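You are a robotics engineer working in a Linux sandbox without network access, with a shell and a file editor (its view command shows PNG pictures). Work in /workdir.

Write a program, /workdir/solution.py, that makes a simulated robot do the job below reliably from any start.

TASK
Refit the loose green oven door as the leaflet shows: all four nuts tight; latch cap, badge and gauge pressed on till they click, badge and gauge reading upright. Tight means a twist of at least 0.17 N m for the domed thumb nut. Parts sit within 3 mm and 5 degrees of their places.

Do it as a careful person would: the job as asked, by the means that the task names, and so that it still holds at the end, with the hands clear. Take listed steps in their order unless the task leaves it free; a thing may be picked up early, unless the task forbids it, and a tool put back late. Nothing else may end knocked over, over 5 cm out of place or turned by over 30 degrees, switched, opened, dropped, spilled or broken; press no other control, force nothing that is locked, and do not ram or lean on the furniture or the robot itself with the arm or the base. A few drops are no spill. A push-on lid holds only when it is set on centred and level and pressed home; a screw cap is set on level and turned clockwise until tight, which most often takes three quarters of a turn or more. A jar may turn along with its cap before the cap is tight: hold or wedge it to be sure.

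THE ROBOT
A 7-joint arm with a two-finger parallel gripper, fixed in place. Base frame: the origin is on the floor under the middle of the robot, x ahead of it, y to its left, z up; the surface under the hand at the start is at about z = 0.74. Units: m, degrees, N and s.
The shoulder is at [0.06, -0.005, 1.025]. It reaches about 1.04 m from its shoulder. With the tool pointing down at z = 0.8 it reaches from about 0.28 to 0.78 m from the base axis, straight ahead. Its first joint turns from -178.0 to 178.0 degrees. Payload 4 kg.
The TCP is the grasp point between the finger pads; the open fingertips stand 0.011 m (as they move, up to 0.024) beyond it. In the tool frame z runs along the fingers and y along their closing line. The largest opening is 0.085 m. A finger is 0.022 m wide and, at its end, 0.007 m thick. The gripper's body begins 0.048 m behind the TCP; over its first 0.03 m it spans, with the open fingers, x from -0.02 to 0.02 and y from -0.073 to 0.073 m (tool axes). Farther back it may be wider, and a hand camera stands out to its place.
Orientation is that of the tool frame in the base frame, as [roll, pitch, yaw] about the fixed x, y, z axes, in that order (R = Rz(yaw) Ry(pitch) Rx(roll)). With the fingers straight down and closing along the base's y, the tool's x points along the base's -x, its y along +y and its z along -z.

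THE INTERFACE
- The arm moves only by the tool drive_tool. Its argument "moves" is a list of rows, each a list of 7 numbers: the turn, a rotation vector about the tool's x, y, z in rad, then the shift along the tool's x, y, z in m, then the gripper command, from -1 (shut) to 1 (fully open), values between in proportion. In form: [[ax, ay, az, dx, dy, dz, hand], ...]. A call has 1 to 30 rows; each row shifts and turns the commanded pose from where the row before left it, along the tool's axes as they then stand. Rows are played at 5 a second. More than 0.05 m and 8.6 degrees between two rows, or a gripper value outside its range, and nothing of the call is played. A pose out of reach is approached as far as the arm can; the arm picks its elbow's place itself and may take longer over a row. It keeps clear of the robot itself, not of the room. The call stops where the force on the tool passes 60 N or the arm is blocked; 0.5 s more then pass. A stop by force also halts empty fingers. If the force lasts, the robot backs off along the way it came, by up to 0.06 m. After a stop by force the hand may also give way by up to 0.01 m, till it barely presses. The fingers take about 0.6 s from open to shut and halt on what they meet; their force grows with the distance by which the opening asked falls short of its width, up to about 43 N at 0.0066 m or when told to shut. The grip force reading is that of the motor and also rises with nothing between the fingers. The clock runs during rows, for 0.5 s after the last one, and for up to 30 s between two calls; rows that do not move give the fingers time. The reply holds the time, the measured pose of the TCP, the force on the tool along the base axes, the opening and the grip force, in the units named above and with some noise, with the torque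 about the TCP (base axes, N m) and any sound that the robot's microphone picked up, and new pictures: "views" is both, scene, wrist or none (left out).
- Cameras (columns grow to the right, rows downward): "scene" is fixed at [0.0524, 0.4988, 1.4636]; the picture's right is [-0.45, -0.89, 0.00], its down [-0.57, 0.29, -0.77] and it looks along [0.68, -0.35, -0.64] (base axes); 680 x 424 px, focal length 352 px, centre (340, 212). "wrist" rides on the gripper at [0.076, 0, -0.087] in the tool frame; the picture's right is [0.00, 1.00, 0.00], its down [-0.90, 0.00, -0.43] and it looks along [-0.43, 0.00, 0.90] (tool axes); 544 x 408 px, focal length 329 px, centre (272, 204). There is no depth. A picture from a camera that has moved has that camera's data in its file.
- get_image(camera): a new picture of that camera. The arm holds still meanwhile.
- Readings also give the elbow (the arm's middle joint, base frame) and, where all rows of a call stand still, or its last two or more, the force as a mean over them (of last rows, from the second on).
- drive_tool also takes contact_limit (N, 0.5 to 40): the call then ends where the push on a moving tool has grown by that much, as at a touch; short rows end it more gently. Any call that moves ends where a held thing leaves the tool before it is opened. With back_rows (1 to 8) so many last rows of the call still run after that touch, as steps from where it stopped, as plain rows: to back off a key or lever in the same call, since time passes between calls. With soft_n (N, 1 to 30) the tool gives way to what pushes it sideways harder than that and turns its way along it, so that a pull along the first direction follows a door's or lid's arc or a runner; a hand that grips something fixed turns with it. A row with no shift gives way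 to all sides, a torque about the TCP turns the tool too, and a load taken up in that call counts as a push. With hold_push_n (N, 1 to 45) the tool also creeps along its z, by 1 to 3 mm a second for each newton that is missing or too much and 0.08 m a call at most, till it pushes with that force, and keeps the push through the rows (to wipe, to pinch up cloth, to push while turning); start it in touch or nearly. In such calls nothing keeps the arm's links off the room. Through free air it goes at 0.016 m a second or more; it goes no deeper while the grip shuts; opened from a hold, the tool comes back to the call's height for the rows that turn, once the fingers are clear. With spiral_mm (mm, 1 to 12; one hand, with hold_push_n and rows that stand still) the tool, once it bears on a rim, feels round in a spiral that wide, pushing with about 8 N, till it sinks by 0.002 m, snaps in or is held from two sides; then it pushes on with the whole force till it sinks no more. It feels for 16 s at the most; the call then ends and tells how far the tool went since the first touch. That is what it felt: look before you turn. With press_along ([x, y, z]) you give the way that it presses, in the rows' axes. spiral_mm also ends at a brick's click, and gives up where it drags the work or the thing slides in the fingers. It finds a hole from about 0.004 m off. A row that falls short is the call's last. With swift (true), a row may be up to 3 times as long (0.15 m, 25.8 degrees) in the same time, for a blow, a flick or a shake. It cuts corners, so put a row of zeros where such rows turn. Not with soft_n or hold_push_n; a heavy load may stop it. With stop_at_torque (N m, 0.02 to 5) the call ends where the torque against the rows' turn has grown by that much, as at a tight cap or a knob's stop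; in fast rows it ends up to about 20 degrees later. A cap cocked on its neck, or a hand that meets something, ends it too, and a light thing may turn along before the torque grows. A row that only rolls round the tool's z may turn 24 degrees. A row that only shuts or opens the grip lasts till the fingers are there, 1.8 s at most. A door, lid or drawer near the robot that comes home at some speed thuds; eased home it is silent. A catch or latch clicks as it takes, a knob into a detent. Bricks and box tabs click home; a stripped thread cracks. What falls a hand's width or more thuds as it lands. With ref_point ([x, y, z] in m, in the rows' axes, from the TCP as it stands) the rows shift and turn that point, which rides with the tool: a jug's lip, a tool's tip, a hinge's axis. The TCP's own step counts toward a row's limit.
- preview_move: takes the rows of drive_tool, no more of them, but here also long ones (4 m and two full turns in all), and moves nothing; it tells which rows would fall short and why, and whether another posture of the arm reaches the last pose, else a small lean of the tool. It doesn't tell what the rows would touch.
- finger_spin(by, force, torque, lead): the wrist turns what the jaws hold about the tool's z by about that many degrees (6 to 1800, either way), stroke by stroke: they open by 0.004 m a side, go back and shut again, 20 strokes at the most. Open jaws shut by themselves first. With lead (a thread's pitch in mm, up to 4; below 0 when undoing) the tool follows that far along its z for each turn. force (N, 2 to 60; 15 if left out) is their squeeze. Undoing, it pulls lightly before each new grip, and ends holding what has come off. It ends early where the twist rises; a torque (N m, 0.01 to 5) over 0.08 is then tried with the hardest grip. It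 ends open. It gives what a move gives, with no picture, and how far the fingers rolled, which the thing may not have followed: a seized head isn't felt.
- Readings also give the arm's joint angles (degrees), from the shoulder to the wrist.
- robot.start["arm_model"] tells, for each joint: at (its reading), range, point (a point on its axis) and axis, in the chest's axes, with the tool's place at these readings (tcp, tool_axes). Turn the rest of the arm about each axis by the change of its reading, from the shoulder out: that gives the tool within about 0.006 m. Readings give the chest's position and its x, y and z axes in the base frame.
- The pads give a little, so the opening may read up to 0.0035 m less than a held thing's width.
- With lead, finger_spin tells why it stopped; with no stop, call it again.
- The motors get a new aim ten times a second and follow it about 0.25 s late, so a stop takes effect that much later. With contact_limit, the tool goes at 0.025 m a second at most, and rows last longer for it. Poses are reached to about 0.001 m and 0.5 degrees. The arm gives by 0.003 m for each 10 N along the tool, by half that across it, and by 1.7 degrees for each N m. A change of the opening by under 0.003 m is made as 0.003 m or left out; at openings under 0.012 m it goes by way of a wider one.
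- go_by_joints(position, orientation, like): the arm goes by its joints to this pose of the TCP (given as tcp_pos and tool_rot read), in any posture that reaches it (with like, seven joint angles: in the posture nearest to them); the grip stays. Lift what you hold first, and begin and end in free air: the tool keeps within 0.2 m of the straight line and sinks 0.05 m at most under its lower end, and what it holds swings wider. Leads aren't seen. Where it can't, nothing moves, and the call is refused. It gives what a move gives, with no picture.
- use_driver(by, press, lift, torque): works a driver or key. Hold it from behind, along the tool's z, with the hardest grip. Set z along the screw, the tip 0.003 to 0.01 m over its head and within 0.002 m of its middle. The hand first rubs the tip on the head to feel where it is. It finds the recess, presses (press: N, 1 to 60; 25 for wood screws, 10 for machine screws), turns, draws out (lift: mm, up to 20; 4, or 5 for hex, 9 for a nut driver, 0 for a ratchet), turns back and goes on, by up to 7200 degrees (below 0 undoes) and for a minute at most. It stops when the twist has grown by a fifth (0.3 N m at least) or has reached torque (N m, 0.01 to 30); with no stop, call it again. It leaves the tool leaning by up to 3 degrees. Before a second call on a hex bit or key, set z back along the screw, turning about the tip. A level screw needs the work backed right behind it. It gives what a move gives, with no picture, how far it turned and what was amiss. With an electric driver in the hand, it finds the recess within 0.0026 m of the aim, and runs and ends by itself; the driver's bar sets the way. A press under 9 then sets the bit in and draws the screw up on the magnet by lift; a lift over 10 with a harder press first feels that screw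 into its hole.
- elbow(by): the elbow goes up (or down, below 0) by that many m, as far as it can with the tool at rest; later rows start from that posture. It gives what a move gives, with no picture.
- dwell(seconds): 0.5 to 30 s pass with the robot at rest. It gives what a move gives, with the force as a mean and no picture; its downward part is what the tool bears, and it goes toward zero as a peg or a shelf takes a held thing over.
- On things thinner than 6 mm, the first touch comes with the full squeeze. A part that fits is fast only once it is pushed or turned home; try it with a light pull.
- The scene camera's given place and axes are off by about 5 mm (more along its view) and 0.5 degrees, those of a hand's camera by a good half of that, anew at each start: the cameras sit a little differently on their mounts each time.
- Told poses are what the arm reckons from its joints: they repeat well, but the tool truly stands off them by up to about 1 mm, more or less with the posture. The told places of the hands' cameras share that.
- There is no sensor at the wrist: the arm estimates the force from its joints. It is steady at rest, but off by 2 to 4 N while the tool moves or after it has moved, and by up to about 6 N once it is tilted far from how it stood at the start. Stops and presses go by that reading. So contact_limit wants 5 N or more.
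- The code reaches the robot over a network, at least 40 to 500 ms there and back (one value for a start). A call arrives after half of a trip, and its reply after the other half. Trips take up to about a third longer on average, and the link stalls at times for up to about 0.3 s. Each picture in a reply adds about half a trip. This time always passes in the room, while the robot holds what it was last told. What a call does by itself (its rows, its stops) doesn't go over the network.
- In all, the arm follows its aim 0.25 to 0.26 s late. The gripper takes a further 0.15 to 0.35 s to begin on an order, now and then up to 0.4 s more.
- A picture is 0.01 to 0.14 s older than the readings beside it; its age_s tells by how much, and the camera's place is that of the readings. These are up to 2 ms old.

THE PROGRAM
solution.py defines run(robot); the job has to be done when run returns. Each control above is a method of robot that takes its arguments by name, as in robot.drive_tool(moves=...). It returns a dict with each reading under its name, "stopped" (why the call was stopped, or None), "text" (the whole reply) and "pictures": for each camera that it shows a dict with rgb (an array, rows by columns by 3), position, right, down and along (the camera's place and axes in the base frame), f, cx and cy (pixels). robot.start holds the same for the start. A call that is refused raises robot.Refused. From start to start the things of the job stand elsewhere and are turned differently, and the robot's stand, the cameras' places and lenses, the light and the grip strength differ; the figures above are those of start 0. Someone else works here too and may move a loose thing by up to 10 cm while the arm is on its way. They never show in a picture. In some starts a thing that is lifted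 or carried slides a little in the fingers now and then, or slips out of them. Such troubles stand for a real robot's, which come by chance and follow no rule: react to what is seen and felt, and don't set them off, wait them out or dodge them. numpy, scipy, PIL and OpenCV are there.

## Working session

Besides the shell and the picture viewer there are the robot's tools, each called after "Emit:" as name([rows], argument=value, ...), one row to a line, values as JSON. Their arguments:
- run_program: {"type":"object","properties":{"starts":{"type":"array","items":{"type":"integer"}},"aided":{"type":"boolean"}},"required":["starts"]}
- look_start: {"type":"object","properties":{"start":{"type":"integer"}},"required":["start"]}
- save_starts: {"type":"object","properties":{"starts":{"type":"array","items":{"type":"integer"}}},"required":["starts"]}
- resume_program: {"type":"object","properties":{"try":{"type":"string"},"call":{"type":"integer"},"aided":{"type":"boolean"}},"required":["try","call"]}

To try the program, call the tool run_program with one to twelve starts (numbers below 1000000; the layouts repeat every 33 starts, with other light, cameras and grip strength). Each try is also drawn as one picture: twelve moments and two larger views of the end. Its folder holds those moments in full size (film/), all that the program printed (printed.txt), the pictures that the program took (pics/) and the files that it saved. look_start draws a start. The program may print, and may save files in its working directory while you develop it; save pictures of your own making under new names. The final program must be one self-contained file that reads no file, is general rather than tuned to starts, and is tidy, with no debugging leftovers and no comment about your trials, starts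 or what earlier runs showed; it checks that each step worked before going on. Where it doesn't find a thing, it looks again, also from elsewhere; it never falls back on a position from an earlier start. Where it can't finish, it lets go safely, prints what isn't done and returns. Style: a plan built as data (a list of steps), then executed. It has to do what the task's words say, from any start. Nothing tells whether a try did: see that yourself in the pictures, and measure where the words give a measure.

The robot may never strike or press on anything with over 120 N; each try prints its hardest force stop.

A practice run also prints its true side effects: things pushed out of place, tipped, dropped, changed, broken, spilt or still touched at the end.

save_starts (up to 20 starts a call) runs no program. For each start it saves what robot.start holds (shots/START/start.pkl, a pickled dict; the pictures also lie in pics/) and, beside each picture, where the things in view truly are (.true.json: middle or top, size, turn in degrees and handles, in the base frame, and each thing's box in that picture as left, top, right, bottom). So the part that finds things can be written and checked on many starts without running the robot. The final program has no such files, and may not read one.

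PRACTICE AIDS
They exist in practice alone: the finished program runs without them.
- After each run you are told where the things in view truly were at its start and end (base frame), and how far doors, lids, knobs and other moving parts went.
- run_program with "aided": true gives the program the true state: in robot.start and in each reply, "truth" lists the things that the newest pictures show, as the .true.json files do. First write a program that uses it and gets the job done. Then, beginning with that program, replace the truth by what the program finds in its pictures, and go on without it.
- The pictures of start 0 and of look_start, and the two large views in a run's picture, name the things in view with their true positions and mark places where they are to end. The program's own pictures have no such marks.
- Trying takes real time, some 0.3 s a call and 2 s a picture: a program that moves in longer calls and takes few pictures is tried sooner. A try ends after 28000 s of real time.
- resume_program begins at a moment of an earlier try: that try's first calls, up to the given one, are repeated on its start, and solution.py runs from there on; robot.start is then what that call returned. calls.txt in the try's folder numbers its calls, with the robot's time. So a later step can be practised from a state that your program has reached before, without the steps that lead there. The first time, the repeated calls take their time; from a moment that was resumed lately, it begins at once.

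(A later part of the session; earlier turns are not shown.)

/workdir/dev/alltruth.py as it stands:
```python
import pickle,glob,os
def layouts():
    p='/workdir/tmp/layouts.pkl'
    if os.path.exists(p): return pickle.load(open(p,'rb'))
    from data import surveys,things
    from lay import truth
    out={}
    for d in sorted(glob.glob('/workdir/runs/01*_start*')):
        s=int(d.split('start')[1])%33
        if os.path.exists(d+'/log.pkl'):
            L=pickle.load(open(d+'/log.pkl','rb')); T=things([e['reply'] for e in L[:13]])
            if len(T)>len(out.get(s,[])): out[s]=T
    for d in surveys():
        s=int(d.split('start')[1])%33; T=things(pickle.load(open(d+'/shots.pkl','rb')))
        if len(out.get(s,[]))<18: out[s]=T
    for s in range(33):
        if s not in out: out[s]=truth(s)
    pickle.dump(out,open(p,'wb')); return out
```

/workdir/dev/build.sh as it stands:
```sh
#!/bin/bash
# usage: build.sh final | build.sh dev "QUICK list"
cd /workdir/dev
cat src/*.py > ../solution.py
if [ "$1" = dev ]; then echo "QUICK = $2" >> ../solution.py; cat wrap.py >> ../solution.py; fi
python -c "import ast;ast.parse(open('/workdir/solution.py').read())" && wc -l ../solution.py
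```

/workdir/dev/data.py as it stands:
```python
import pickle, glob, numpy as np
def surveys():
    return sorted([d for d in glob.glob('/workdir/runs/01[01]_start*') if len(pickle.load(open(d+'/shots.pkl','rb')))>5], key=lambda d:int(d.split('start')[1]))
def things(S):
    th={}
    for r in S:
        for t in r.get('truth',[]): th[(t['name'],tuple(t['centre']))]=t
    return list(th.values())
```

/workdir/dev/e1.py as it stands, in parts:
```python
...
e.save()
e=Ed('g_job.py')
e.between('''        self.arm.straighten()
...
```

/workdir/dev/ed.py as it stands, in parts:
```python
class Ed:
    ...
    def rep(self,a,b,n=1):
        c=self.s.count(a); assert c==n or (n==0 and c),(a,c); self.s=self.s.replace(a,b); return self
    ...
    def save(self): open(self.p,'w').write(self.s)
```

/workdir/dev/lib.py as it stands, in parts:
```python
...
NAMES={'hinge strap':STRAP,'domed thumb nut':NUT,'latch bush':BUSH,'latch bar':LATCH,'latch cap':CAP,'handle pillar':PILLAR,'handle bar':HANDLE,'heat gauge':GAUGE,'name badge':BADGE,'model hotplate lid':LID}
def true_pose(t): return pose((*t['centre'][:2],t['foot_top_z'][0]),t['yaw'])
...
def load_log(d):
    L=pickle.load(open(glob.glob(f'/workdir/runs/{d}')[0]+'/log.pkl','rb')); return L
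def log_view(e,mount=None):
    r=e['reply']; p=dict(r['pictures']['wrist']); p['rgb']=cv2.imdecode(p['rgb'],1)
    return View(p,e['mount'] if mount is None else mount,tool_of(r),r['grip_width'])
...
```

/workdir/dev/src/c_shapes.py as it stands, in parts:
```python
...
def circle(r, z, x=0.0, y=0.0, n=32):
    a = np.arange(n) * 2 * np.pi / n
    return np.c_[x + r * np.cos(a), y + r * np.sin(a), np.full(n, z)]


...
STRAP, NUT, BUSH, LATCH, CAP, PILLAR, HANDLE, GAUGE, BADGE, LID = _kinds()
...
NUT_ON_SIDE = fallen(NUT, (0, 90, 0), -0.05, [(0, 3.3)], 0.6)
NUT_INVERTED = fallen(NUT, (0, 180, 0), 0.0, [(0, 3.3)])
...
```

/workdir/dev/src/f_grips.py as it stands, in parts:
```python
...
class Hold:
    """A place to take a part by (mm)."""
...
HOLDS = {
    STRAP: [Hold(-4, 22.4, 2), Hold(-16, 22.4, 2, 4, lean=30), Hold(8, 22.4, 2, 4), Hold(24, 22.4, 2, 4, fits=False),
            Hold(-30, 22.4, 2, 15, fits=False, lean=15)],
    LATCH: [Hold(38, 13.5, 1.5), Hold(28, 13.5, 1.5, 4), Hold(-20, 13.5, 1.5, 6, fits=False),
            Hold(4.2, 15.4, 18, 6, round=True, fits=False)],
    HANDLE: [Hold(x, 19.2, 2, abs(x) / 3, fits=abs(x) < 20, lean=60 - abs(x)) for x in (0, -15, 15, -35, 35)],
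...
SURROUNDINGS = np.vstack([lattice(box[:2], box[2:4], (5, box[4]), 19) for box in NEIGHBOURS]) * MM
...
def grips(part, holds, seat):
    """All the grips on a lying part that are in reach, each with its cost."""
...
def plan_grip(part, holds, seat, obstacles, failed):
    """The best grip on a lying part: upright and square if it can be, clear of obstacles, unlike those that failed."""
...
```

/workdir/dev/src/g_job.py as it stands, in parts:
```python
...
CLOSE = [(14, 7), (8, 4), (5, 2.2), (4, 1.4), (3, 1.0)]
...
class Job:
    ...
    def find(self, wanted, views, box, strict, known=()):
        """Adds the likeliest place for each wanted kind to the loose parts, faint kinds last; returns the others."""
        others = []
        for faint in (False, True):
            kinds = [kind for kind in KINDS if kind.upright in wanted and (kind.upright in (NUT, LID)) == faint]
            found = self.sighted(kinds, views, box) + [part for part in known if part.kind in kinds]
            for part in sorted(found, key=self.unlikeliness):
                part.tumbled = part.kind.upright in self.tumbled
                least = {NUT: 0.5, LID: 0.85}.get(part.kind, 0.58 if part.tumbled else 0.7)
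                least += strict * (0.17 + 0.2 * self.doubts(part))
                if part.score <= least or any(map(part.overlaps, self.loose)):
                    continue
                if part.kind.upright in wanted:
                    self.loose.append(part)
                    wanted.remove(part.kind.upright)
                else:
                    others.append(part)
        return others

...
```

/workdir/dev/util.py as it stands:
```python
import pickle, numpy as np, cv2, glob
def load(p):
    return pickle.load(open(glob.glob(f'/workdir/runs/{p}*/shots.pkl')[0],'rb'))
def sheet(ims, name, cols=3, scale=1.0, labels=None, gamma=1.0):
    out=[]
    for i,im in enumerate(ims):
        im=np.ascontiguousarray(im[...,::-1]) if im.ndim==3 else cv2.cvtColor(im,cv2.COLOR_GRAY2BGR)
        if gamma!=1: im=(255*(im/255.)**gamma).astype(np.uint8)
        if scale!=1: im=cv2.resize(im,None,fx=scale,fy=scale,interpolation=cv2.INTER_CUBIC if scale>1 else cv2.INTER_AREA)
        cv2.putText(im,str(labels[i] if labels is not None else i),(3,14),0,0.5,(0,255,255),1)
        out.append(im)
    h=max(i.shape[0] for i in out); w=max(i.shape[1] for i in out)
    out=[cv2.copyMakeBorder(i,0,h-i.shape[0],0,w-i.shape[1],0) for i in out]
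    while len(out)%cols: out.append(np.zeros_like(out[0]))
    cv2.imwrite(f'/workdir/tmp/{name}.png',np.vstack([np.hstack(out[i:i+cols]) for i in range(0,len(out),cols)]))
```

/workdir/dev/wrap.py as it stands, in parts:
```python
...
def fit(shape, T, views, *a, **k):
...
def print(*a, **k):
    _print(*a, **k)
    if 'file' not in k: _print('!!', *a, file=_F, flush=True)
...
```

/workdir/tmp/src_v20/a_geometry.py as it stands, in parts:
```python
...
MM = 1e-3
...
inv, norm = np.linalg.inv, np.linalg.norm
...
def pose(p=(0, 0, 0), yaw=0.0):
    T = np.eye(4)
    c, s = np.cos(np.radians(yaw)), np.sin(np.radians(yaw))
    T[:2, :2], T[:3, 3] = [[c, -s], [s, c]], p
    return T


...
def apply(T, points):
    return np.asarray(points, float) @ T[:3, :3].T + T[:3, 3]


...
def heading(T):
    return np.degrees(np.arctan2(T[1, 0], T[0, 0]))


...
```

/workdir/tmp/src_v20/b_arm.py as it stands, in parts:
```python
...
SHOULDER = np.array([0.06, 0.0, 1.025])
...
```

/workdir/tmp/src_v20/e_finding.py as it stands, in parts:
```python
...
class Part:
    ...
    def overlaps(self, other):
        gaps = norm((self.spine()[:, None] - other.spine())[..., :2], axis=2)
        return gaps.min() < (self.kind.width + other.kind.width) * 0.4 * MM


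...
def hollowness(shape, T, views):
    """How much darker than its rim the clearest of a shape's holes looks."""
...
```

```bash
cd /workdir/dev/src; cat d_views.py e_finding.py
```

```text
# ---------------------------------------------------------------- pictures

def finger_tip(opening):
    """How far the fingertips stand beyond the TCP."""
    return np.sqrt((57.1 * MM) ** 2 - (opening / 2 - 5 * MM) ** 2) - 32.8 * MM


def finger_pieces(opening):
    """Convex pieces, in the tool frame, that cover both fingers."""
    y, z = opening / 2 / MM, finger_tip(opening) / MM
    pad = [(12, y - 1, z + 2.5), (12, y + 9, z + 2.5), (12, y - 1, z - 38), (12, y + 9, z - 38)]
    back = [(9, y + 5, z - 3), (9, y + 14, z - 6), (15, y + 30, z - 36), (15, y + 2, z - 42)]
    links = [(20, y + 2, z - 38), (20, y + 32, z - 38), (20, y / 2 + 58, z - 62), (20, y / 2 + 58, -80), (20, 6, -66)]
    return [np.array([(sx * a, side * b, c) for a, b, c in piece for sx in (1, -1)]) * MM
            for piece in (pad, back, links) for side in (1, -1)]


class View:
    """A picture with its camera's pose."""

    def __init__(self, picture, mount=np.eye(4), tool=None, opening=None):
        self.rgb = cv2.GaussianBlur(picture['rgb'].astype(np.float32), (0, 0), 0.7)
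        self.f, self.centre = picture['f'], np.array([picture['cx'], picture['cy']]) - 0.5
        axes = np.transpose([picture['right'], picture['down'], picture['along']])
        self.told = screw(picture['position'], Rot.from_matrix(axes).as_rotvec())
        self.pose, self.tool = self.told @ mount, tool
        self.gx, self.gy = cv2.Scharr(self.rgb, -1, 1, 0) / 32, cv2.Scharr(self.rgb, -1, 0, 1) / 32
        self.free = np.pad(np.ones(np.subtract(self.rgb.shape[:2], 6), np.uint8), 3)
        for piece in finger_pieces(opening) if tool is not None else []:
            cv2.fillConvexPoly(self.free, cv2.convexHull(self.project(apply(tool, piece)).round().astype(np.int32)), 0)

    def project(self, points):
        q = apply(inv(self.pose), points)
        return (self.f * q[..., :2] / np.maximum(q[..., 2:], 5 * MM) + self.centre).astype(np.float32)

    def sample(self, image, pixels, how=cv2.INTER_LINEAR):
        if pixels.ndim == 3:
            return cv2.remap(image, pixels.astype(np.float32), None, how)
        return self.sample(image, pixels[None], how)[0]

    def sees(self, pixels):
        return self.sample(self.free, pixels, cv2.INTER_NEAREST) > 0

    def edges(self, shape, T, blockers=()):
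        """The shape's visible edges: points on it, their pixels and outward normals, weights, darkness."""
        found, camera = [], inv(self.pose) @ T
        for piece in shape:
            corners = piece.ahead(apply(camera, piece.points)[:, 2] - 35 * MM)
            if len(corners) < 2:
                continue
            pixels = self.project(apply(T, corners))
            i = piece.line(pixels)
            j = np.roll(i, -1)
            sides = pixels[j] - pixels[i]
            lengths = norm(sides, axis=1) + 1e-9
            ends = np.r_[0, np.cumsum(lengths)]
            s = np.arange(1.0, min(ends[-1], 12000), 2.0)
            k = np.searchsorted(ends, s, 'right') - 1
            depth, t = apply(camera, corners)[:, 2], (s - ends[k]) / lengths[k]
            t = (t * depth[i[k]] / (t * depth[i[k]] + (1 - t) * depth[j[k]]))[:, None]
            points, normals = corners[i[k]] * (1 - t) + corners[j[k]] * t, sides[k][:, ::-1] * (-1, 1)
            found.append(np.c_[points, normals / lengths[k, None], np.full((len(k), 2), (piece.weight, piece.dark))])
        found = np.vstack(found + [np.zeros((0, 7))])
        if len(found):
            found = found[self.sees(self.project(apply(T, found[:, :3])))]
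        for other, place in [(shape, T), *blockers]:
            found = found[~hidden(other, place, self.pose[:3, 3], apply(T, found[:, :3]))]
        return found[:, :3], self.project(apply(T, found[:, :3])), found[:, 3:5], found[:, 5], found[:, 6] > 0

    def peaks(self, pixels, normals, dark, reach):
        """Offsets along the normals at which the picture has an edge, and how clear each is."""
        offsets = np.arange(-reach - 0.5, reach + 0.6, 0.5)
        at = pixels[:, None] + offsets[None, :, None] * normals[:, None]
        gx, gy = (self.sample(g, at, cv2.INTER_CUBIC) for g in (self.gx, self.gy))
        nx, ny = normals[:, 0, None, None], normals[:, 1, None, None]
        across, along = gx * nx + gy * ny, ((gy * nx - gx * ny) ** 2).mean(2)[:, 1:-1]
        steep = np.sqrt((across ** 2).mean(2)) * ~(dark[:, None] & (across.sum(2) < 0))
        before, here, after = steep[:, :-2], steep[:, 1:-1], steep[:, 2:]
        top = (here > before) & (here >= after)
        offsets = offsets[1:-1] + 0.25 * top * (after - before) / np.where(top, 2 * here - before - after, 1)
        clear = top * here / (2 + here / 2 + steep.max(1, keepdims=True) / 2)
        return offsets, clear * (here ** 2 / (here ** 2 + along + 1e-6)) ** 2

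    def flow(self, points, normals):
        """How far edges at these points move along their normals as the points shift and turn (mm, mrad)."""
        q = apply(inv(self.pose), points)
        slope = self.f / q[:, 2:] * np.c_[normals, -(normals * q[:, :2]).sum(1) / q[:, 2]]
        return np.c_[slope, np.cross(q, slope)] * MM


def carried_over(T):
    """Turns a small shift and turn in a frame into the same motion in the frame's parent."""
    R, p = T[:3, :3], T[:3, 3]
    return np.block([[R, np.cross(p, R.T).T], [np.zeros((3, 3)), R]])


def settle(terms, stiffness, start, sigma):
    """Robust least squares over edges that each have several candidates; returns the step and the match."""
    x, match = np.zeros(len(stiffness)), 0.0
    for _ in range(12):
        H, b, best, total = np.diag(stiffness), -stiffness * start, 0.0, 40.0
        for columns, J, offsets, clear, weights in terms:
            liking = clear * np.exp(-(offsets - (J @ x[columns])[:, None]) ** 2 / (2 * sigma ** 2))
            H[np.ix_(columns, columns)] += (J.T * (weights * liking.sum(1))) @ J
            b[columns] += J.T @ (weights * (liking * offsets).sum(1))
            best, total = best + weights @ liking.max(1), total + weights.sum()
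        x, match = np.linalg.solve(H, b), best / total
    return x, match


FIXED = 1e7
LYING = np.array([0.02, 0.02, FIXED, FIXED, FIXED, 0.001])
ROUGH, FINE = [(7, 3.5), (5, 2.0), (3, 1.2), (3, 0.8)], [(4, 1.8), (3, 1.1), (3, 0.8)]


def fit(shape, T, views, passes=FINE, stiffness=LYING, blockers=()):
    """Moves the shape onto the edges in the views; returns its pose and how well it matches (0 to 1)."""
    moved, match = np.zeros(6), 0.0
    for reach, sigma in passes:
        terms = []
        for view in views:
            points, pixels, normals, weights, dark = view.edges(shape, T, blockers)
            if len(points):
                J = view.flow(apply(T, points), normals) @ carried_over(inv(view.pose) @ T)
                terms.append((np.arange(6), J, *view.peaks(pixels, normals, dark, reach), weights))
        step, match = settle(terms, stiffness, moved, sigma)
        T, moved = T @ screw(step[:3] * MM, step[3:] * MM), moved + step
    return T, match


def calibrate(views, door):
    """Fits the door and the hand camera's error on its mount together; returns both, and the match."""
    state = np.zeros(12 + 6 * len(views))
    stiffness = np.r_[LYING, [0.3] * 3, [0.1] * 3, np.tile([40.0] * 3 + [10.0] * 3, len(views))]
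    for reach, sigma in [(10, 5), (8, 3.5), (5, 2), (4, 1.3), (3, 0.9), (3, 0.7)]:
        terms = []
        for i, view in enumerate(views):
            points, pixels, normals, weights, dark = view.edges(DOOR, door)
            if len(points):
                flow = view.flow(apply(door, points), normals)
                J = np.c_[flow @ carried_over(inv(view.pose) @ door), -flow, -flow]
                terms.append((np.r_[:12, 12 + 6 * i:18 + 6 * i], J, *view.peaks(pixels, normals, dark, reach), weights))
        step, match = settle(terms, stiffness, state, sigma)
        state += step
        door = door @ screw(step[:3] * MM, step[3:6] * MM)
        for view, own in zip(views, state[12:].reshape(-1, 6) + state[6:12]):
            view.pose = view.told @ screw(own[:3] * MM, own[3:] * MM)
    return door, screw(state[6:9] * MM, state[9:12] * MM), match


# ---------------------------------------------------------------- finding things

def grid(frame, box, cell, height):
    u, v = np.meshgrid(np.arange(box[0], box[1], cell), np.arange(box[2], box[3], cell))
    return apply(frame, np.dstack([u, v, np.full(u.shape, height)]) * MM)


def within(frame, box, points):
    x, y, _ = np.moveaxis(apply(inv(frame), points), -1, 0) / MM
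    return (box[0] < x) & (x < box[1]) & (box[2] < y) & (y < box[3])


def blur(image, sigma):
    return cv2.GaussianBlur(image, (0, 0), sigma)


def greenness(views, points):
    """How much greener than the light things round them the points of a level plane look (0 to 1)."""
    green, seen = np.zeros((2, *points.shape[:2]), np.float32)
    for view in views:
        rgb = blur(view.rgb, 1.0) + 8
        tint, light, pixels = np.log(rgb[..., 1] / rgb[..., 0]), rgb.mean(2), view.project(points)
        tint -= np.median(tint[light >= np.percentile(light, 75)])
        green += view.sample(np.clip((tint - 0.03) / 0.12, 0, 1), pixels) * view.sees(pixels)
        seen += view.sees(pixels)
    return np.where(seen > 0, green / np.maximum(seen, 1), 0.3).astype(np.float32)


def spot_door(views, centre, reach, cell):
    """The door's rough pose near centre, by its colour, with its long edge facing the robot."""
    points = grid(pose((*centre[:2], TABLE)), (-reach, reach, -reach, reach), cell, DOOR_TOP - 6)
    green = greenness(views, points)
    x, y = np.meshgrid(*[np.arange(-(280 // cell), 280 // cell + 1) * cell] * 2)
    best = -1.0, None
    for yaw in np.arange(0, 180, 1.5):
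        c, s = np.cos(np.radians(yaw)), np.sin(np.radians(yaw))
        outside = np.maximum(abs(x * c + y * s) - 195, abs(y * c - x * s) - 135)
        body = np.clip(0.5 - outside / cell, 0, 1)
        border = (1 - body) * (outside < 24)
        match = cv2.filter2D(green, -1, body / body.sum() - 0.6 * border / border.sum())
        if match.max() > best[0]:
            best = match.max(), pose((*points.reshape(-1, 3)[match.argmax(), :2], TABLE), yaw)
    match, door = best
    return door @ pose(yaw=0 if door[:3, 1] @ (door[:3, 3] - SHOULDER) > 0 else 180), match


def spot_leaflet(views, door):
    """The pose of the leaflet that leans behind the door."""
    fits = [fit(LEAFLET, door @ pose((u * MM, 0.165, 0)), views, [(12, 6), (6, 3), (3, 1.2)], LYING / 4)
            for u in range(-100, 101, 20)]
    return max(fits, key=lambda found: found[1])[0]


def flattened(views, points, fine, coarse, area=True):
    """Each view's local contrast within an area of a level plane, and its weight there."""
    contrast, weights = np.zeros((2, len(views), *points.shape[:2]), np.float32)
    for i, view in enumerate(views):
        pixels, ray = view.project(points), view.pose[:3, 3] - points
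        seen = cv2.erode((view.sees(pixels) & area).astype(np.float32), None)
        light = np.log(view.sample(view.rgb, pixels).mean(2) + 10) * seen
        contrast[i] = blur(light, fine) / (blur(seen, fine) + 1e-6) - blur(light, coarse) / (blur(seen, coarse) + 1e-6)
        weights[i] = seen * (ray[..., 2] / norm(ray, axis=2)) ** 3
    return contrast, weights


def relief(views, points, area):
    """Local contrast on a level plane, averaged over the views."""
    contrast, weights = flattened(views, points, 0.4, 12, area)
    return (contrast.clip(-0.3, 0.3) * weights ** 2).sum(0) / ((weights ** 2).sum(0) + 0.02)


def parallax(views, points):
    """How much the views disagree about a level plane: they do where a thing stands on it."""
    contrast, weights = flattened(views, points, 1.3, 5)
    contrast, total = contrast.clip(-0.2, 0.2), weights.sum(0) + 1e-6
    mean = (contrast * weights).sum(0) / total
    spread = ((contrast - mean) ** 2 * weights).sum(0) / (total - (weights ** 2).sum(0) / total + 1e-3)
    return np.sqrt(blur(spread, 2) / (0.15 * blur(mean ** 2, 2) + 4e-4)).clip(0, 2.5) / 2.5


def likeness(kind, ground):
    """What relief and a cue show of a kind with its shadow on a ground that bright, and the window for them."""
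    half = int(max(kind.length, kind.width) / 2) + 18
    light, body = np.zeros((2, 8 * half + 4, 8 * half + 4), np.float32)
    for area, tone in kind.look:
        for image, value in ((light, tone - ground), (body, 1.0)):
            cv2.fillConvexPoly(image, ((area[:, :2] + half) * 4 + 1.5).round().astype(np.int32), value)
    gap = cv2.distanceTransform((body == 0).astype(np.uint8), cv2.DIST_L2, 5) / 4
    light -= 0.33 * np.exp(-gap / 6) * (gap > 0)
    light, gap = (cv2.resize(image, None, fx=0.25, fy=0.25, interpolation=cv2.INTER_AREA) for image in (light, gap))
    light = blur(light, 1.0) - cv2.GaussianBlur(light, (0, 0), 12, borderType=cv2.BORDER_CONSTANT)
    return light.clip(-0.3, 0.3), 0.7 * (1 - gap / 7).clip(0, 1), ((15 - gap) / 4).clip(0, 1)


def correlation(image, pattern, window):
    window = window / window.sum()
    pattern = pattern - (pattern * window).sum()
    shared, mean, square = (cv2.filter2D(part, -1, kernel, borderType=cv2.BORDER_REPLICATE)
                            for part, kernel in ((image, pattern * window), (image, window), (image ** 2, window)))
    own = (pattern ** 2 * window).sum()
    return shared / np.sqrt(own * (np.maximum(square - mean ** 2, 0) + 0.1 * own))


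def candidates(kind, maps, allowed, frame, box, ground):
    """The poses within the box at which the maps (relief and a cue) look most like the kind, and how much."""
    cell, images = 1 + int(kind.length // 50), likeness(kind, ground)
    maps, half = [blur(image, 0.5 * cell)[::cell, ::cell] for image in maps], len(images[0]) // 2
    images, scores = [blur(image, 0.5 * cell) for image in images], []
    yaws = np.arange(0, 360, 15 / cell) if kind.length else [0.0]
    for yaw in yaws:
        back = pose((half, half, 0), -yaw) @ np.diag([cell, cell, 1, 1]) @ pose((-(half // cell), -(half // cell), 0))
        light, body, window = (cv2.warpAffine(image, back[:2, [0, 1, 3]], (2 * (half // cell) + 1,) * 2,
                                              flags=cv2.INTER_LINEAR | cv2.WARP_INVERSE_MAP) for image in images)
        share = 0.6 * (kind.upright is not STRAP) if ground else kind.cue
        scores.append((1 - share) * correlation(maps[0], light, window).clip(0.25, 1)
                      + share * correlation(maps[1], body, window))
    best, turn, found = np.where(allowed[::cell, ::cell], np.max(scores, 0), -1.0), np.argmax(scores, 0), []
    while len(found) < (5 if kind.length else 24 if kind is NUT else 10) and best.max() > 0.2:
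        row, column = np.unravel_index(best.argmax(), best.shape)
        where = np.array([box[0] + column * cell, box[2] + row * cell, 0]) * MM
        found.append((frame @ pose(where, yaws[turn[row, column]]), float(best.max())))
        cv2.circle(best, (int(column), int(row)), int(max(14, kind.length / 4) / cell), -1.0, -1)
    return found


def ink(kind):
    """The print on the gauge or the badge, at four cells a mm."""
    image = np.zeros((161, 161) if kind is GAUGE else (65, 353), np.uint8)

    def cell(x, y):
        return round(4 * x) + image.shape[1] // 2, round(4 * y) + image.shape[0] // 2

    def write(text, edges, bottom, top):
        for letter, left, right in zip(text, edges, edges[1:]):
            glyph = cv2.putText(np.zeros((90, 90), np.uint8), letter, (12, 70), cv2.FONT_HERSHEY_TRIPLEX, 2, 255, 6)
            x, y, w, h = cv2.boundingRect(glyph)
            (x0, y0), (x1, y1) = cell(left + 0.3, bottom), cell(right - 0.3, top)
            image[y0:y1, x0:x1] = cv2.resize(glyph[y:y + h, x:x + w][::-1], (x1 - x0, y1 - y0),
                                             interpolation=cv2.INTER_AREA)

    if kind is BADGE:
        write('CAPSTOWELL', (-40.3, -32.3, -23.7, -16.5, -10.2, -2.5, 5.8, 17, 24.8, 32.6, 40.3), -4, 4)
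    else:
        write('OVEN', (-8, -3.8, -0.1, 3.3, 7.3), -13.3, -9.5)
        for i, angle in enumerate(np.radians(np.arange(202.5, -23, -22.5))):
            way = np.array([np.cos(angle), np.sin(angle)])
            cv2.line(image, cell(*way * (15 if i % 2 else 12.7)), cell(*way * 18), 200, 2, cv2.LINE_AA)
        cv2.line(image, cell(0, -2.2), cell(-17, -6.7), 255, 3, cv2.LINE_AA)
        cv2.circle(image, cell(0, -2.2), 9, 255, -1, cv2.LINE_AA)
        cv2.fillConvexPoly(image, np.array([cell(-3.2, 7.2), cell(3, 7.2), cell(0, 11.5)]), 220, cv2.LINE_AA)
    return image.astype(np.float32) / 255


def read_print(kind, T, view, reach=8):
    """The gauge's or the badge's pose by its print, within reach (mm) of T; also tells how well the print shows."""
    pattern = ink(kind)
    pattern = blur(pattern, 8) - blur(pattern, 2)
    (rows, columns), level = np.array(pattern.shape) // 2, 17 if kind is GAUGE else 9.7
    y, x = np.mgrid[-rows:rows + 1, -columns:columns + 1]
    face = np.hypot(x, y) < 75 if kind is GAUGE else abs(y) < 26
    box = np.array([-columns, columns + 0.5, -rows, rows + 0.5]) / 4 + np.multiply(reach, (-1, 1, -1, 1))
    light = np.log(view.rgb[..., 1] + 10)

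    def match(yaw):
        pixels = view.project(grid(T @ pose(yaw=yaw), box, 0.25, level))
        flat = view.sample(light, pixels)
        flat = (flat - blur(flat, 8)) * view.sees(pixels)
        shared, square = (cv2.matchTemplate(a, b.astype(np.float32), cv2.TM_CCORR)
                          for a, b in ((flat, pattern * face), (flat ** 2, face)))
        _, score, _, cell = cv2.minMaxLoc(shared / np.sqrt((square.clip(0) + 1e-3) * (pattern[face] ** 2).sum()))
        return score, yaw, (np.array(cell) / 4 - reach) * MM

    score, yaw, shift = max(map(match, range(0, 360, 4 if kind is GAUGE else 180)))
    if kind is GAUGE:
        score, yaw, shift = max(map(match, yaw + np.arange(-3, 3.1, 0.5)))
    return T @ pose(yaw=yaw) @ pose((*shift, 0)), score


@dataclass(eq=False)
class Part:
    kind: Kind
    pose: np.ndarray
    score: float = 0.0
    tumbled: bool = False       # it may lie otherwise than its kind says

    @property
    def on_door(self):
        return self.pose[2, 3] > TABLE + 10 * MM

    def spine(self):
        half = max(self.kind.length - self.kind.width, 0) / 2 * MM
        return apply(self.pose, np.linspace((-half, 0, 0), (half, 0, 0), 15))

    def overlaps(self, other):
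        gaps = norm((self.spine()[:, None] - other.spine())[..., :2], axis=2)
        return gaps.min() < (self.kind.width + other.kind.width) * 0.4 * MM


def outline(kind, T):
    """The kind's shape as it shows at that pose: nothing is darker than the door."""
    if T[2, 3] < TABLE + 10 * MM:
        return kind.shape
    return [Lump(piece.points / MM, piece.weight) if isinstance(piece, Lump) and piece.dark else piece
            for piece in kind.shape]


def hollowness(shape, T, views):
    """How much darker than its rim the clearest of a shape's holes looks."""
    contrasts = [0.0]
    for view, piece in itertools.product(views, shape):
        rim = apply(T, piece.points)
        if piece.dark and not isinstance(piece, Lump) and not hidden(shape, T, view.pose[:3, 3], rim).any():
            inner, outer = (view.sample(view.rgb, view.project(rim * size + rim.mean(0) * (1 - size))).mean(1) + 8
                            for size in (0.5, 1.6))
            contrasts.append(np.percentile(np.log(outer / inner), 25))
    return max(contrasts)


def sightings(kinds, views, frame, box, allowed, blockers):
    """Parts of these kinds that may lie within the box on the frame's level, the table's or the door's."""
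    on_door, floor, found = frame[2, 3] > TABLE + 10 * MM, grid(frame, box, 1.0, 0), []
    area = within(frame, DOOR_BOX - (-8, 8, -8, 8), floor) | (not on_door)
    reliefs = {level: relief(views, grid(frame, box, 1.0, level), area) for level in {kind.level for kind in kinds}}
    standing, green = parallax(views, floor), greenness(views, grid(frame, box, 1.0, 8))
    for kind in kinds:
        cue = 1 - green if on_door else green if kind.upright is STRAP else standing
        for T, likely in candidates(kind, (reliefs[kind.level], cue), allowed, frame, box, DOOR_TONE * on_door):
            near = [view for view in views if view.sees(view.project(T[None, :3, 3]))[0]]
            fitted, match = max((fit(outline(kind, T), T @ pose(yaw=yaw), near, ROUGH, blockers=blockers)
                                 for yaw in ((0, 180) if kind.length else (0,))), key=lambda one: one[1])
            found.append(Part(kind, T if kind is NUT else fitted, likely + match))
    return found
```

```bash
cd /workdir/dev; cat > /tmp/r.py <<'E'
import sys; sys.path.insert(0,'/workdir/dev')
from lib import *
L=load_log('037_start401')
for ids in ((294,295),(306,307),(336,337)):
    views=[log_view(L[i]) for i in ids]; D=L[ids[0]]['door']
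    T0=[p for n,p in L[ids[0]]['loose'] if n=='nut'][0]
    for kind,name in ((NUT,'up'),(NUT_ON_SIDE,'side'),(NUT_INVERTED,'inv')):
        starts=[T0@pose(yaw=y) for y in (range(0,360,30) if kind.length else [0])]+[T0@pose(s) for s in circle(5*MM,0,n=5)]
        res=[fit(kind.shape,T,views,CLOSE) for T in starts]
        res=[(m+0.5*min(hollowness(kind.shape,T,views),.3)-0.02*kind.fallen,m,hollowness(kind.shape,T,views),(apply(inv(D),T[:3,3])*1000).round(1),round(heading(inv(D)@T))) for T,m in res]
        print(ids,name,max(res,key=lambda r:r[0]))
E
python /tmp/r.py; cat mock.py | head -80
```

```text
(294, 295) up (np.float64(0.34185342500025656), np.float64(0.34185342500025656), 0.0, array([388.4, 192.9,   0. ]), 0)
(294, 295) side (np.float64(0.3491663029405075), np.float64(0.3691663029405075), 0.0, array([379.5, 193.2,  -0. ]), 179)
(294, 295) inv (np.float64(0.3173023622067449), np.float64(0.32420896332280613), np.float32(0.026186798), array([383. , 193.1,  -0. ]), 0)
(306, 307) up (np.float64(0.3632286396338784), np.float64(0.3632286396338784), 0.0, array([396.9, 196.5,   0. ]), 0)
(306, 307) side (np.float64(0.259018866189978), np.float64(0.279018866189978), 0.0, array([390.1, 197.7,  -0. ]), 179)
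(306, 307) inv (np.float64(0.2340282981682373), np.float64(0.2540282981682373), 0.0, array([391.7, 197.7,  -0. ]), 0)
(336, 337) up (np.float64(0.3071477833831997), np.float64(0.3071477833831997), 0.0, array([396.9, 196.5,  -0. ]), 0)
(336, 337) side (np.float64(0.24791691446850592), np.float64(0.2679169144685059), 0.0, array([392.3, 199.4,  -0. ]), 150)
(336, 337) inv (np.float64(0.21678869055860264), np.float64(0.23678869055860263), 0.0, array([394. , 197.6,  -0. ]), 0)
# a kinematic stand-in for the robot: runs the program's logic with vision stubbed out by the truth
import sys, random
sys.path.insert(0,'/workdir/dev')
from alltruth import layouts
src=open('/workdir/solution.py').read(); G={'__name__':'sol'}; exec(compile(src,'solution.py','exec'),G); globals().update({k:v for k,v in G.items() if not k.startswith('__')})
NAMES={'hinge strap':STRAP,'domed thumb nut':NUT,'latch bush':BUSH,'latch bar':LATCH,'latch cap':CAP,'handle pillar':PILLAR,'handle bar':HANDLE,'heat gauge':GAUGE,'name badge':BADGE,'model hotplate lid':LID}
tp=lambda t: pose((*t['centre'][:2],t['foot_top_z'][0]),t['yaw'])
TH=layouts()[int(sys.argv[1])]
class R:
    class Refused(Exception): pass
    def __init__(s): s.T=downward((.45,0,1.05),0); s.w=.085; s.t=0; s.start=s.rep()
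    def rep(s,**k):
        pic=dict(rgb=np.zeros((408,544,3),np.uint8),f=329,cx=272,cy=204,position=apply(s.T,CAMERA_AT),right=s.T[:3,1],down=s.T[:3,:3]@(-.903,0,-.43),along=s.T[:3,:3]@CAMERA_AXIS)
        return {'t':s.t,'tcp_pos':s.T[:3,3].tolist(),'tool_rot':Rot.from_matrix(s.T[:3,:3]).as_euler('xyz',degrees=True).tolist(),'force':[0,0,0],'grip_width':s.w,'stopped':None,'joint angles':[0,0,0,0,0,0,winding(s.T)],'pictures':{'wrist':pic} if k.pop('pic',0) else {},'heard':'snap',**k}
    def drive_tool(s,moves,**k):
        assert len(moves)<=30
        for m in moves:
            assert norm(m[:3])<np.radians(8.6) and norm(m[3:6])<.05,m
            s.T=s.T@screw(m[3:6],m[:3]); s.t+=.2; s.w=(m[6]+1)/2*.085
            assert G['lowest'](s.T,max(s.w-.013,0.01))>TABLE-.012,('low',G['lowest'](s.T,s.w))
        j=G['_JOB'][0]
        if s.w<.001:
            f=sys._getframe(1)
            while f and f.f_code.co_name!='shut_on': f=f.f_back
            s.w=(f.f_locals['grip'] if f else j.grip).hold.width*MM
        return s.rep(pic='views' in k)
    def go_by_joints(s,position,orientation,like): s.T=screw(position,Rot.from_euler('xyz',orientation,degrees=True).as_rotvec()); return s.rep()
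    def dwell(s,seconds): return s.rep()
    def preview_move(s,moves):
        assert len(moves)<=30
        return {}
    def finger_spin(s,**k): s.w=.032; return s.rep(**{'stopped':'twist','fingers rolled':2150})
def find_door(self):
    self.door=self.bench=[tp(t) for t in TH if t['name']=='loose oven door'][0]
    self.leaflet=([tp(t)@pose((0,-.0965,0)) for t in TH if t['name']=='leaflet']+[self.door@pose((0,.18,0))])[0]
    self.loose=[Part(NAMES[t['name']],tp(t)) for t in TH if t['name'] in NAMES]
Job.find_door=find_door; Job.survey=lambda self:None
_lose=Job.lose
def lose(self,part,place): self.gone=part; _lose(self,part,place)
Job.lose=lose; Job.find=lambda self,*a,**k:self.loose.append(self.gone)
G['_fit']=lambda shape,T,*a,**k:(T,.5); G['_read']=lambda k,T,v:(T,.8)
run(R())
```

```bash
cd /workdir/dev; cat > /tmp/r.py <<'E'
import sys; sys.path.insert(0,'/workdir/dev')
from lib import *
L=load_log('037_start401')
D=L[294]['door']
obst=apply(D,SURROUNDINGS)
seat=D@pose((-.072,.025,.071))
for v in range(230,170,-10):
    row=[]
    for u in range(370,420,10):
        part=Part(NUT,D@pose((u*MM,v*MM,0)))
        n=len(list(grips(part,HOLDS[NUT],seat)))
        g=plan_grip(part,HOLDS[NUT],seat,obst,[])
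        t=plan_grip(part,[Hold(0,0,18,round=True,fits=False)],seat,obst,[])
        row.append('%4d %5s %5s'%(n,'-' if not g else '%.1f'%g.room,'-' if not t else '%.1f'%t.room))
    print(v,' | '.join(row))
from alltruth import layouts
for i,TH in layouts().items() if isinstance(layouts(),dict) else enumerate(layouts()):
    door=[true_pose(t) for t in TH if t['name']=='loose oven door'][0]
    far=[(t['name'][-6:],round(norm(np.array(t['centre'][:2])-SHOULDER[:2]),3),(apply(inv(door),t['centre'])[:2]*1000).round().astype(int).tolist()) for t in TH if t['name'] in NAMES and 'lid' not in t['name'] and norm(np.array(t['centre'][:2])-SHOULDER[:2])>0.76]
    if far: print(i,far)
E
python /tmp/r.py
```

```text
230  192  26.8  26.9 |  180  35.0  35.0 |  156  29.1  29.2 |  144     -     - |  132     -     -
220  222  28.0  28.0 |  204  25.4  25.4 |  198  22.7  22.8 |  186  16.7  16.8 |  156     -   6.9
210  264  18.3  18.3 |  234  16.3  16.3 |  210  13.1  13.1 |  198     -     - |  198     -     -
200  282  23.3  30.2 |  270  14.1  21.6 |  252   3.5   3.5 |  246     -     - |  222     -     -
190  324  16.2  23.4 |  312   9.5  17.5 |  282     -   7.9 |  270     -     - |  252     -     -
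180  357  13.7  18.1 |  348   4.0  12.4 |  324   2.4   2.5 |  294     -     - |  276     -     -
4 [(' badge', np.float64(0.848), [-394, 251])]
5 [('mb nut', np.float64(0.816), [386, 192]), (' badge', np.float64(0.815), [-384, 180])]
9 [('pillar', np.float64(0.865), [-431, 238])]
13 [(' strap', np.float64(0.771), [352, 160]), ('pillar', np.float64(0.761), [-352, 136]), (' badge', np.float64(0.818), [-330, 210])]
18 [(' strap', np.float64(0.845), [303, 241])]
25 [('le bar', np.float64(0.773), [-236, 199]), (' badge', np.float64(0.853), [-373, 228])]
32 [(' strap', np.float64(0.771), [305, 226]), (' badge', np.float64(0.814), [-378, 77])]
3 [('pillar', np.float64(0.809), [-342, 267])]
6 [(' gauge', np.float64(0.838), [-431, 228])]
11 [(' badge', np.float64(0.845), [-378, 188])]
23 [('mb nut', np.float64(0.794), [225, 182]), (' badge', np.float64(0.824), [-368, 148])]
28 [('ch cap', np.float64(0.765), [-313, 153])]
17 [('ch bar', np.float64(0.804), [-333, 231])]
16 [(' badge', np.float64(0.817), [-323, 221])]
27 [(' badge', np.float64(0.842), [-385, 181])]
```

```bash
cd /workdir/dev; python - <<'E'
from ed import Ed
Ed('g_job.py').rep('''        others = []
        for faint in (False, True):''','''        others, undisturbed = [], [part for part in known if not part.tumbled]
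        for faint in (False, True):''').rep('''                part.tumbled = part.kind.upright in self.tumbled
                least''','''                part.tumbled = part.kind.upright in self.tumbled and not any(
                    other.kind is part.kind and other.overlaps(part) for other in undisturbed)
                least''').save()
E
grep -n "!!" ../runs/037_start426/log.txt; awk '/== 2 /{f=1} /== 3 /{f=0} f' ../runs/037_start426/log.txt | cut -c1-200 | head -90
```

```text
75:!! KNOCK 1
113:!! nut on the upper strap: it does not go onto its pins
169:!! nut on the lower strap: the arm was stopped on its way: stopped in row 7: the held thing left the tool; the commanded pose is now the measured one
258:!! latch bar: the arm was stopped on its way: stopped in row 4: the held thing left the tool; the commanded pose is now the measured one
483:!! heat gauge: the arm was stopped on its way: stopped in row 5: the held thing left the tool; the commanded pose is now the measured one
568:!! The door is refitted.
== 2 nut on the upper strap real 450
  #51 145s ['travel'] 9{'views': 'wrist'} uvz [86.9, -174.4, 127.2] F [0, 0, 1] w 84.8 J [-20, 13, 7, 134, 4, 42, 24]  
     fit recognise 0.36 [-3.5, 3.8, -0.0] [-0.0, -0.0, -0.1]
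     fit recognise 0.36 [-8.5, 3.8, -0.0] [-0.0, -0.0, -0.1]
     fit recognise 0.36 [-5.0, -1.0, -0.0] [-0.0, -0.0, -0.1]
  #52 147s ['travel'] 5{'views': 'wrist'} uvz [83.2, -171.2, 67.2] F [0, -1, 1] w 84.8 J [-20, 24, 7, 137, 3, 28, 23]  
     fit recognise 0.37 [-0.1, -0.5, 0.0] [-0.0, -0.0, 0.2]
     fit recognise 0.37 [-5.1, -0.5, 0.0] [-0.0, -0.0, 0.2]
     fit recognise 0.37 [-1.6, -5.3, 0.0] [-0.0, -0.0, 0.2]
  #53 148s ['grasp'] 4 uvz [83.2, -171.1, 67.5] F [0, -1, 1] w 42.1 J [-20, 24, 7, 138, 3, 28, 23]  
  #54 151s ['grasp'] 8{'contact_limit': 10} uvz [83.2, -172.3, 27.5] F [-1, 1, 0] w 42.1 J [-20, 32, 6, 139, 3, 18, 23]  
  #55 153s ['shut_on'] 1 uvz [83.2, -172.2, 27.6] F [-1, 1, 0] w 24.7 J [-20, 32, 6, 139, 3, 18, 23]  
  #57 155s ['travel'] 7 uvz [-1.4, -16.5, 73.8] F [-2, 0, 0] w 24.7 J [-2, 32, 3, 114, -1, 44, 6]  
  #58 157s ['put_down'] 5{'contact_limit': 6} uvz [-0.2, -17.6, 61.5] F [0, 1, 2] w 24.7 J [-3, 34, 3, 114, -1, 42, 6] stopped in row 5: the force on the tool changed by as much as was asked; the comm
  #59 158s ['let_go'] 1 uvz [-0.2, -17.6, 61.4] F [0, 1, 1] w 37.7 J [-3, 34, 3, 114, -1, 42, 6]  
  #60 160s ['let_go'] 5 uvz [-0.4, -13.6, 101.7] F [-2, -2, -1] w 37.7 J [-2, 30, 3, 112, -1, 49, 6]  
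  #61 162s ['travel'] 4 uvz [0.1, -17.9, 99.7] F [-1, 0, 1] w 84.8 J [-4, 24, 2, 122, -2, 35, 7]  
  #62 164s ['grasp'] 4 uvz [0.1, -17.9, 99.8] F [-1, 0, 1] w 44.7 J [-4, 24, 2, 122, -2, 35, 7]  
  #63 167s ['grasp'] 8{'contact_limit': 10} uvz [-0.5, -17.7, 60.0] F [-1, 1, 2] w 44.7 J [-4, 29, 2, 124, -2, 26, 7]  
  #64 168s ['shut_on'] 1 uvz [-0.6, -17.6, 60.2] F [-1, 1, 2] w 24.7 J [-4, 29, 2, 124, -2, 26, 7]  
  #65 170s ['grasp'] 1 uvz [-0.6, -17.6, 60.3] F [-1, 1, 2] w 35.6 J [-4, 29, 2, 124, -2, 26, 7]  
  #66 173s ['grasp'] 12 uvz [-0.9, -18.5, 60.1] F [0, -1, 0] w 35.6 J [15, 31, 27, 125, -28, 30, -56]  
  #67 174s ['shut_on'] 1 uvz [-0.8, -18.4, 60.2] F [0, -1, 0] w 23.9 J [15, 31, 27, 125, -28, 30, -56]  
  #68 177s ['travel'] 11{'views': 'wrist'} uvz [134.9, 76.3, 124.1] F [-1, 1, -1] w 23.7 J [-13, 34, 12, 97, -9, 51, 8]  
     fit inspect 0.36 [0.3, -2.0, -0.0] [0.0, 0.0, 2.4]
  #69 179s ['travel'] 4{'views': 'wrist'} uvz [134.6, 75.2, 89.4] F [0, 1, 0] w 23.7 J [-13, 36, 12, 100, -10, 45, 9]  
     fit sight_door 0.47 [-0.3, -0.2, -0.0] [-0.0, 0.0, -0.0]
  #70 180s ['set_on'] 2 uvz [134.0, 74.8, 86.4] F [-1, 0, 0] w 23.7 J [-13, 37, 12, 100, -10, 44, 9]  
  #71 182s ['set_on'] 6{'contact_limit': 6} uvz [134.6, 75.1, 81.6] F [0, 0, 1] w 23.9 J [-13, 37, 12, 100, -10, 44, 9] stopped in row 4: the force on the tool changed by as much as was asked; the com
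  #72 183s ['set_on'] 4{'hold_push_n': 10} uvz [134.6, 75.1, 81.6] F [-2, 1, 11] w 23.9 J [-13, 37, 12, 100, -10, 44, 9]  
  #73 200s ['set_on'] 3{'hold_push_n': 10, 'spiral_mm': 4} uvz [134.5, 74.8, 80.8] F [1, 5, 7] w 23.7 J [-14, 37, 11, 100, -10, 43, 9]  {'the tool went since the first touch': [-0.0001, -0.0002, -0.00
  #74 202s ['ease_off'] 6 uvz [134.5, 74.9, 80.8] F [2, 5, 4] w 23.7 J [-14, 37, 11, 100, -10, 43, 9]  
  #75 203s ['set_on'] 1 uvz [137.5, 72.6, 86.6] F [-2, -2, 0] w 23.7 J [-14, 36, 11, 100, -10, 44, 9]  
  #76 204s ['set_on'] 1 uvz [133.5, 75.6, 91.0] F [-2, -1, 0] w 23.7 J [-13, 36, 12, 99, -10, 45, 8]  
!! nut on the upper strap: it does not go onto its pins
  #77 205s ['free_hand'] dwell{'seconds': 0.5} uvz [133.5, 75.4, 90.9] F [-2, -1, 0] w 23.7 J [-13, 36, 12, 100, -10, 45, 8]  
  #79 208s ['travel'] 8 uvz [285.2, -40.7, 37.0] F [-1, 0, 0] w 23.7 J [-34, 41, 16, 106, -18, 36, 11]  
  #80 210s ['put_down'] 5{'contact_limit': 6} uvz [283.9, -39.6, 28.6] F [0, -1, 1] w 23.7 J [-34, 42, 15, 106, -19, 35, 11] stopped in row 5: the force on the tool changed by as much as was asked; th
  #81 212s ['let_go'] 1 uvz [283.9, -39.5, 28.6] F [0, -1, 1] w 36.9 J [-34, 42, 15, 106, -19, 35, 11]  
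  #82 213s ['let_go'] 4 uvz [284.3, -39.6, 68.5] F [0, 0, 1] w 36.9 J [-33, 37, 17, 104, -17, 40, 10]  
== 2 nut on the upper strap real 707
  #83 217s ['travel'] 18{'views': 'wrist'} uvz [289.2, -56.9, 93.5] F [0, 0, 1] w 85.3 J [-23, 37, 42, 109, -44, 48, -74]  
  #84 219s ['travel'] elbow{'by': 0.2} uvz [289.5, -55.9, 93.6] F [-1, 0, 0] w 85.3 J [-34, 34, 26, 109, -33, 42, -84]  {'out of reach, approached as far as the arm can': 'row 1'}
  #85 222s ['travel'] 13{'views': 'wrist'} uvz [301.3, -38.3, 94.0] F [1, 1, 0] w 85.3 J [-42, 39, 10, 93, -13, 56, -25]  
  #86 226s ['travel'] 13{'views': 'wrist'} uvz [285.1, -22.1, 94.3] F [-1, 0, 0] w 85.3 J [-44, 40, -6, 92, 10, 55, 28]  
  #87 229s ['travel'] 13{'views': 'wrist'} uvz [266.2, -35.0, 93.6] F [-2, -1, 1] w 85.3 J [-52, 34, -22, 108, 31, 42, 87]  
     fit recognise 0.30 [-0.4, -0.0, 0.0] [-0.0, -0.0, -0.3]
     fit recognise 0.30 [-5.3, -0.0, 0.0] [-0.0, -0.0, -0.2]
     fit recognise 0.30 [-1.9, -4.8, 0.0] [-0.0, -0.0, -0.2]
  #88 235s ['travel'] 18 uvz [283.9, -40.0, 65.7] F [0, 0, 1] w 85.3 J [-43, 37, 2, 104, -2, 39, 1]  
  #89 237s ['grasp'] 4 uvz [283.7, -40.2, 65.6] F [-1, 0, 0] w 43.9 J [-43, 37, 2, 104, -2, 39, 1]  
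  #90 240s ['grasp'] 8{'contact_limit': 10} uvz [284.1, -39.9, 25.8] F [-1, 0, 2] w 43.9 J [-43, 42, 2, 105, -2, 33, 1]  
  #91 242s ['shut_on'] 1 uvz [284.2, -39.9, 25.9] F [-1, 0, 2] w 23.7 J [-43, 42, 2, 105, -2, 33, 1]  
  #92 243s ['grasp'] 1 uvz [284.1, -39.9, 25.9] F [-1, 0, 2] w 34.8 J [-43, 42, 2, 105, -2, 33, 1]  
  #93 246s ['grasp'] 12 uvz [284.1, -39.9, 25.8] F [-1, 1, 1] w 34.8 J [-58, 44, -21, 105, 26, 36, 66]  
  #94 247s ['shut_on'] 1 uvz [284.0, -39.9, 25.8] F [-1, 0, 0] w 24.7 J [-58, 44, -21, 105, 26, 36, 66]  
  #95 250s ['travel'] 11{'views': 'wrist'} uvz [135.0, 74.6, 125.2] F [-1, 0, -1] w 24.7 J [-27, 34, -9, 97, 6, 50, -5]  
     fit inspect 0.41 [0.5, -0.6, -0.0] [-0.0, 0.0, 0.2]
  #96 252s ['travel'] 4{'views': 'wrist'} uvz [135.4, 74.5, 90.2] F [0, 0, 0] w 24.7 J [-26, 37, -8, 99, 7, 45, -6]  
     fit sight_door 0.48 [-0.4, -0.4, -0.0] [-0.0, 0.0, -0.0]
  #97 253s ['set_on'] 2 uvz [134.7, 74.9, 86.3] F [-1, -2, 0] w 24.7 J [-26, 37, -8, 99, 7, 44, -6]  
  #98 255s ['set_on'] 6{'contact_limit': 6} uvz [134.8, 75.4, 78.2] F [0, 0, 0] w 24.7 J [-26, 38, -8, 100, 7, 43, -6] stopped in row 5: the force on the tool changed by as much as was asked; the comm
  #99 257s ['set_on'] 4{'hold_push_n': 10} uvz [134.8, 75.4, 78.2] F [-3, 0, 10] w 24.7 J [-26, 38, -8, 100, 7, 43, -6]  
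  #100 278s ['screw_down'] finger_spin{'by': 270, 'force': 15, 'torque': 0.25, 'lead': 1.0} uvz [135.2, 75.9, 77.2] F [0, 0, -1] w 37.7 J [-6, 39, 22, 100, -20, 45, -72] twist (quick) {'fingers rolled
  #101 279s ['let_go'] 1 uvz [135.2, 75.9, 77.2] F [0, 0, 0] w 50.7 J [-6, 39, 22, 100, -20, 45, -72]  
  #102 280s ['let_go'] 4 uvz [134.8, 76.0, 117.9] F [-2, 0, -1] w 50.7 J [-5, 35, 24, 98, -18, 51, -74]  
  #103 282s ['travel'] 3 uvz [134.8, 74.8, 104.0] F [-1, -1, 1] w 50.7 J [-5, 36, 24, 99, -18, 49, -73]  
  #104 283s ['touch_top'] 1 uvz [134.3, 75.0, 104.9] F [0, 0, 1] w 0.0 J [-5, 36, 24, 99, -18, 48, -73]  
  #105 285s ['touch_top'] 8{'contact_limit': 6} uvz [135.1, 74.3, 94.1] F [-2, -1, 2] w 0.0 J [-6, 37, 23, 100, -19, 47, -73] stopped in row 6: the force on the tool changed by as much as was asked; t
  #106 287s ['touch_top'] 3{'hold_push_n': 8} uvz [134.9, 74.6, 94.0] F [-4, 0, 9] w 0.0 J [-6, 37, 23, 100, -19, 47, -73]  
     proud 6.9
  #107 289s ['ease_off'] 6 uvz [134.9, 74.6, 94.0] F [-3, 0, 5] w 0.0 J [-6, 37, 23, 100, -19, 47, -73]  
  #108 290s ['let_go'] 1 uvz [134.8, 74.6, 94.0] F [-1, 0, 0] w 12.7 J [-6, 37, 23, 100, -19, 47, -73]  
  #109 292s ['let_go'] 5 uvz [135.4, 75.1, 132.4] F [0, 0, 0] w 12.7 J [-4, 34, 25, 97, -17, 53, -74]  
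```

```bash
cd /workdir/dev; cp -r src ../tmp/src_v21; ./build.sh dev "[]"; cd ../tmp; for l in 5 9 18; do (timeout 500 python ../dev/mock.py $l 2>&1 | tail -2) ; done; cd ../dev; ./build.sh final; awk 'length>120' ../solution.py | wc -l; python -m pyflakes ../solution.py 2>&1 | head; python - <<'E'
import ast,re
src=open('/workdir/solution.py').read()
t=ast.parse(src)
names=set()
for n in ast.walk(t):
    if isinstance(n,(ast.FunctionDef,ast.ClassDef)): names.add(n.name)
for n in t.body:
    if isinstance(n,ast.Assign):
        for x in n.targets:
            for y in ast.walk(x):
                if isinstance(y,ast.Name): names.add(y.id)
print([n for n in names if len(re.findall(r'\b'+n+r'\b',src))<2])
E
```

```text
1857 ../solution.py
The door is refitted.
The door is refitted.
The door is refitted.
1788 ../solution.py
0
python3.13: No module named pyflakes
['__post_init__']
```

```bash
cd /workdir; cat dev/src/*.py | cmp - solution.py && echo "solution.py is the final build"; wc -l solution.py; grep -n "undisturbed" solution.py; ls runs | tail -3; grep -nE "truth|open\(|pickle|QUICK|KNOCK" solution.py
```

```text
solution.py is the final build
1788 solution.py
1277:        others, undisturbed = [], [part for part in known if not part.tumbled]
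1283:                    other.kind is part.kind and other.overlaps(part) for other in undisturbed)
037_start426
037_start427
037_start428
```

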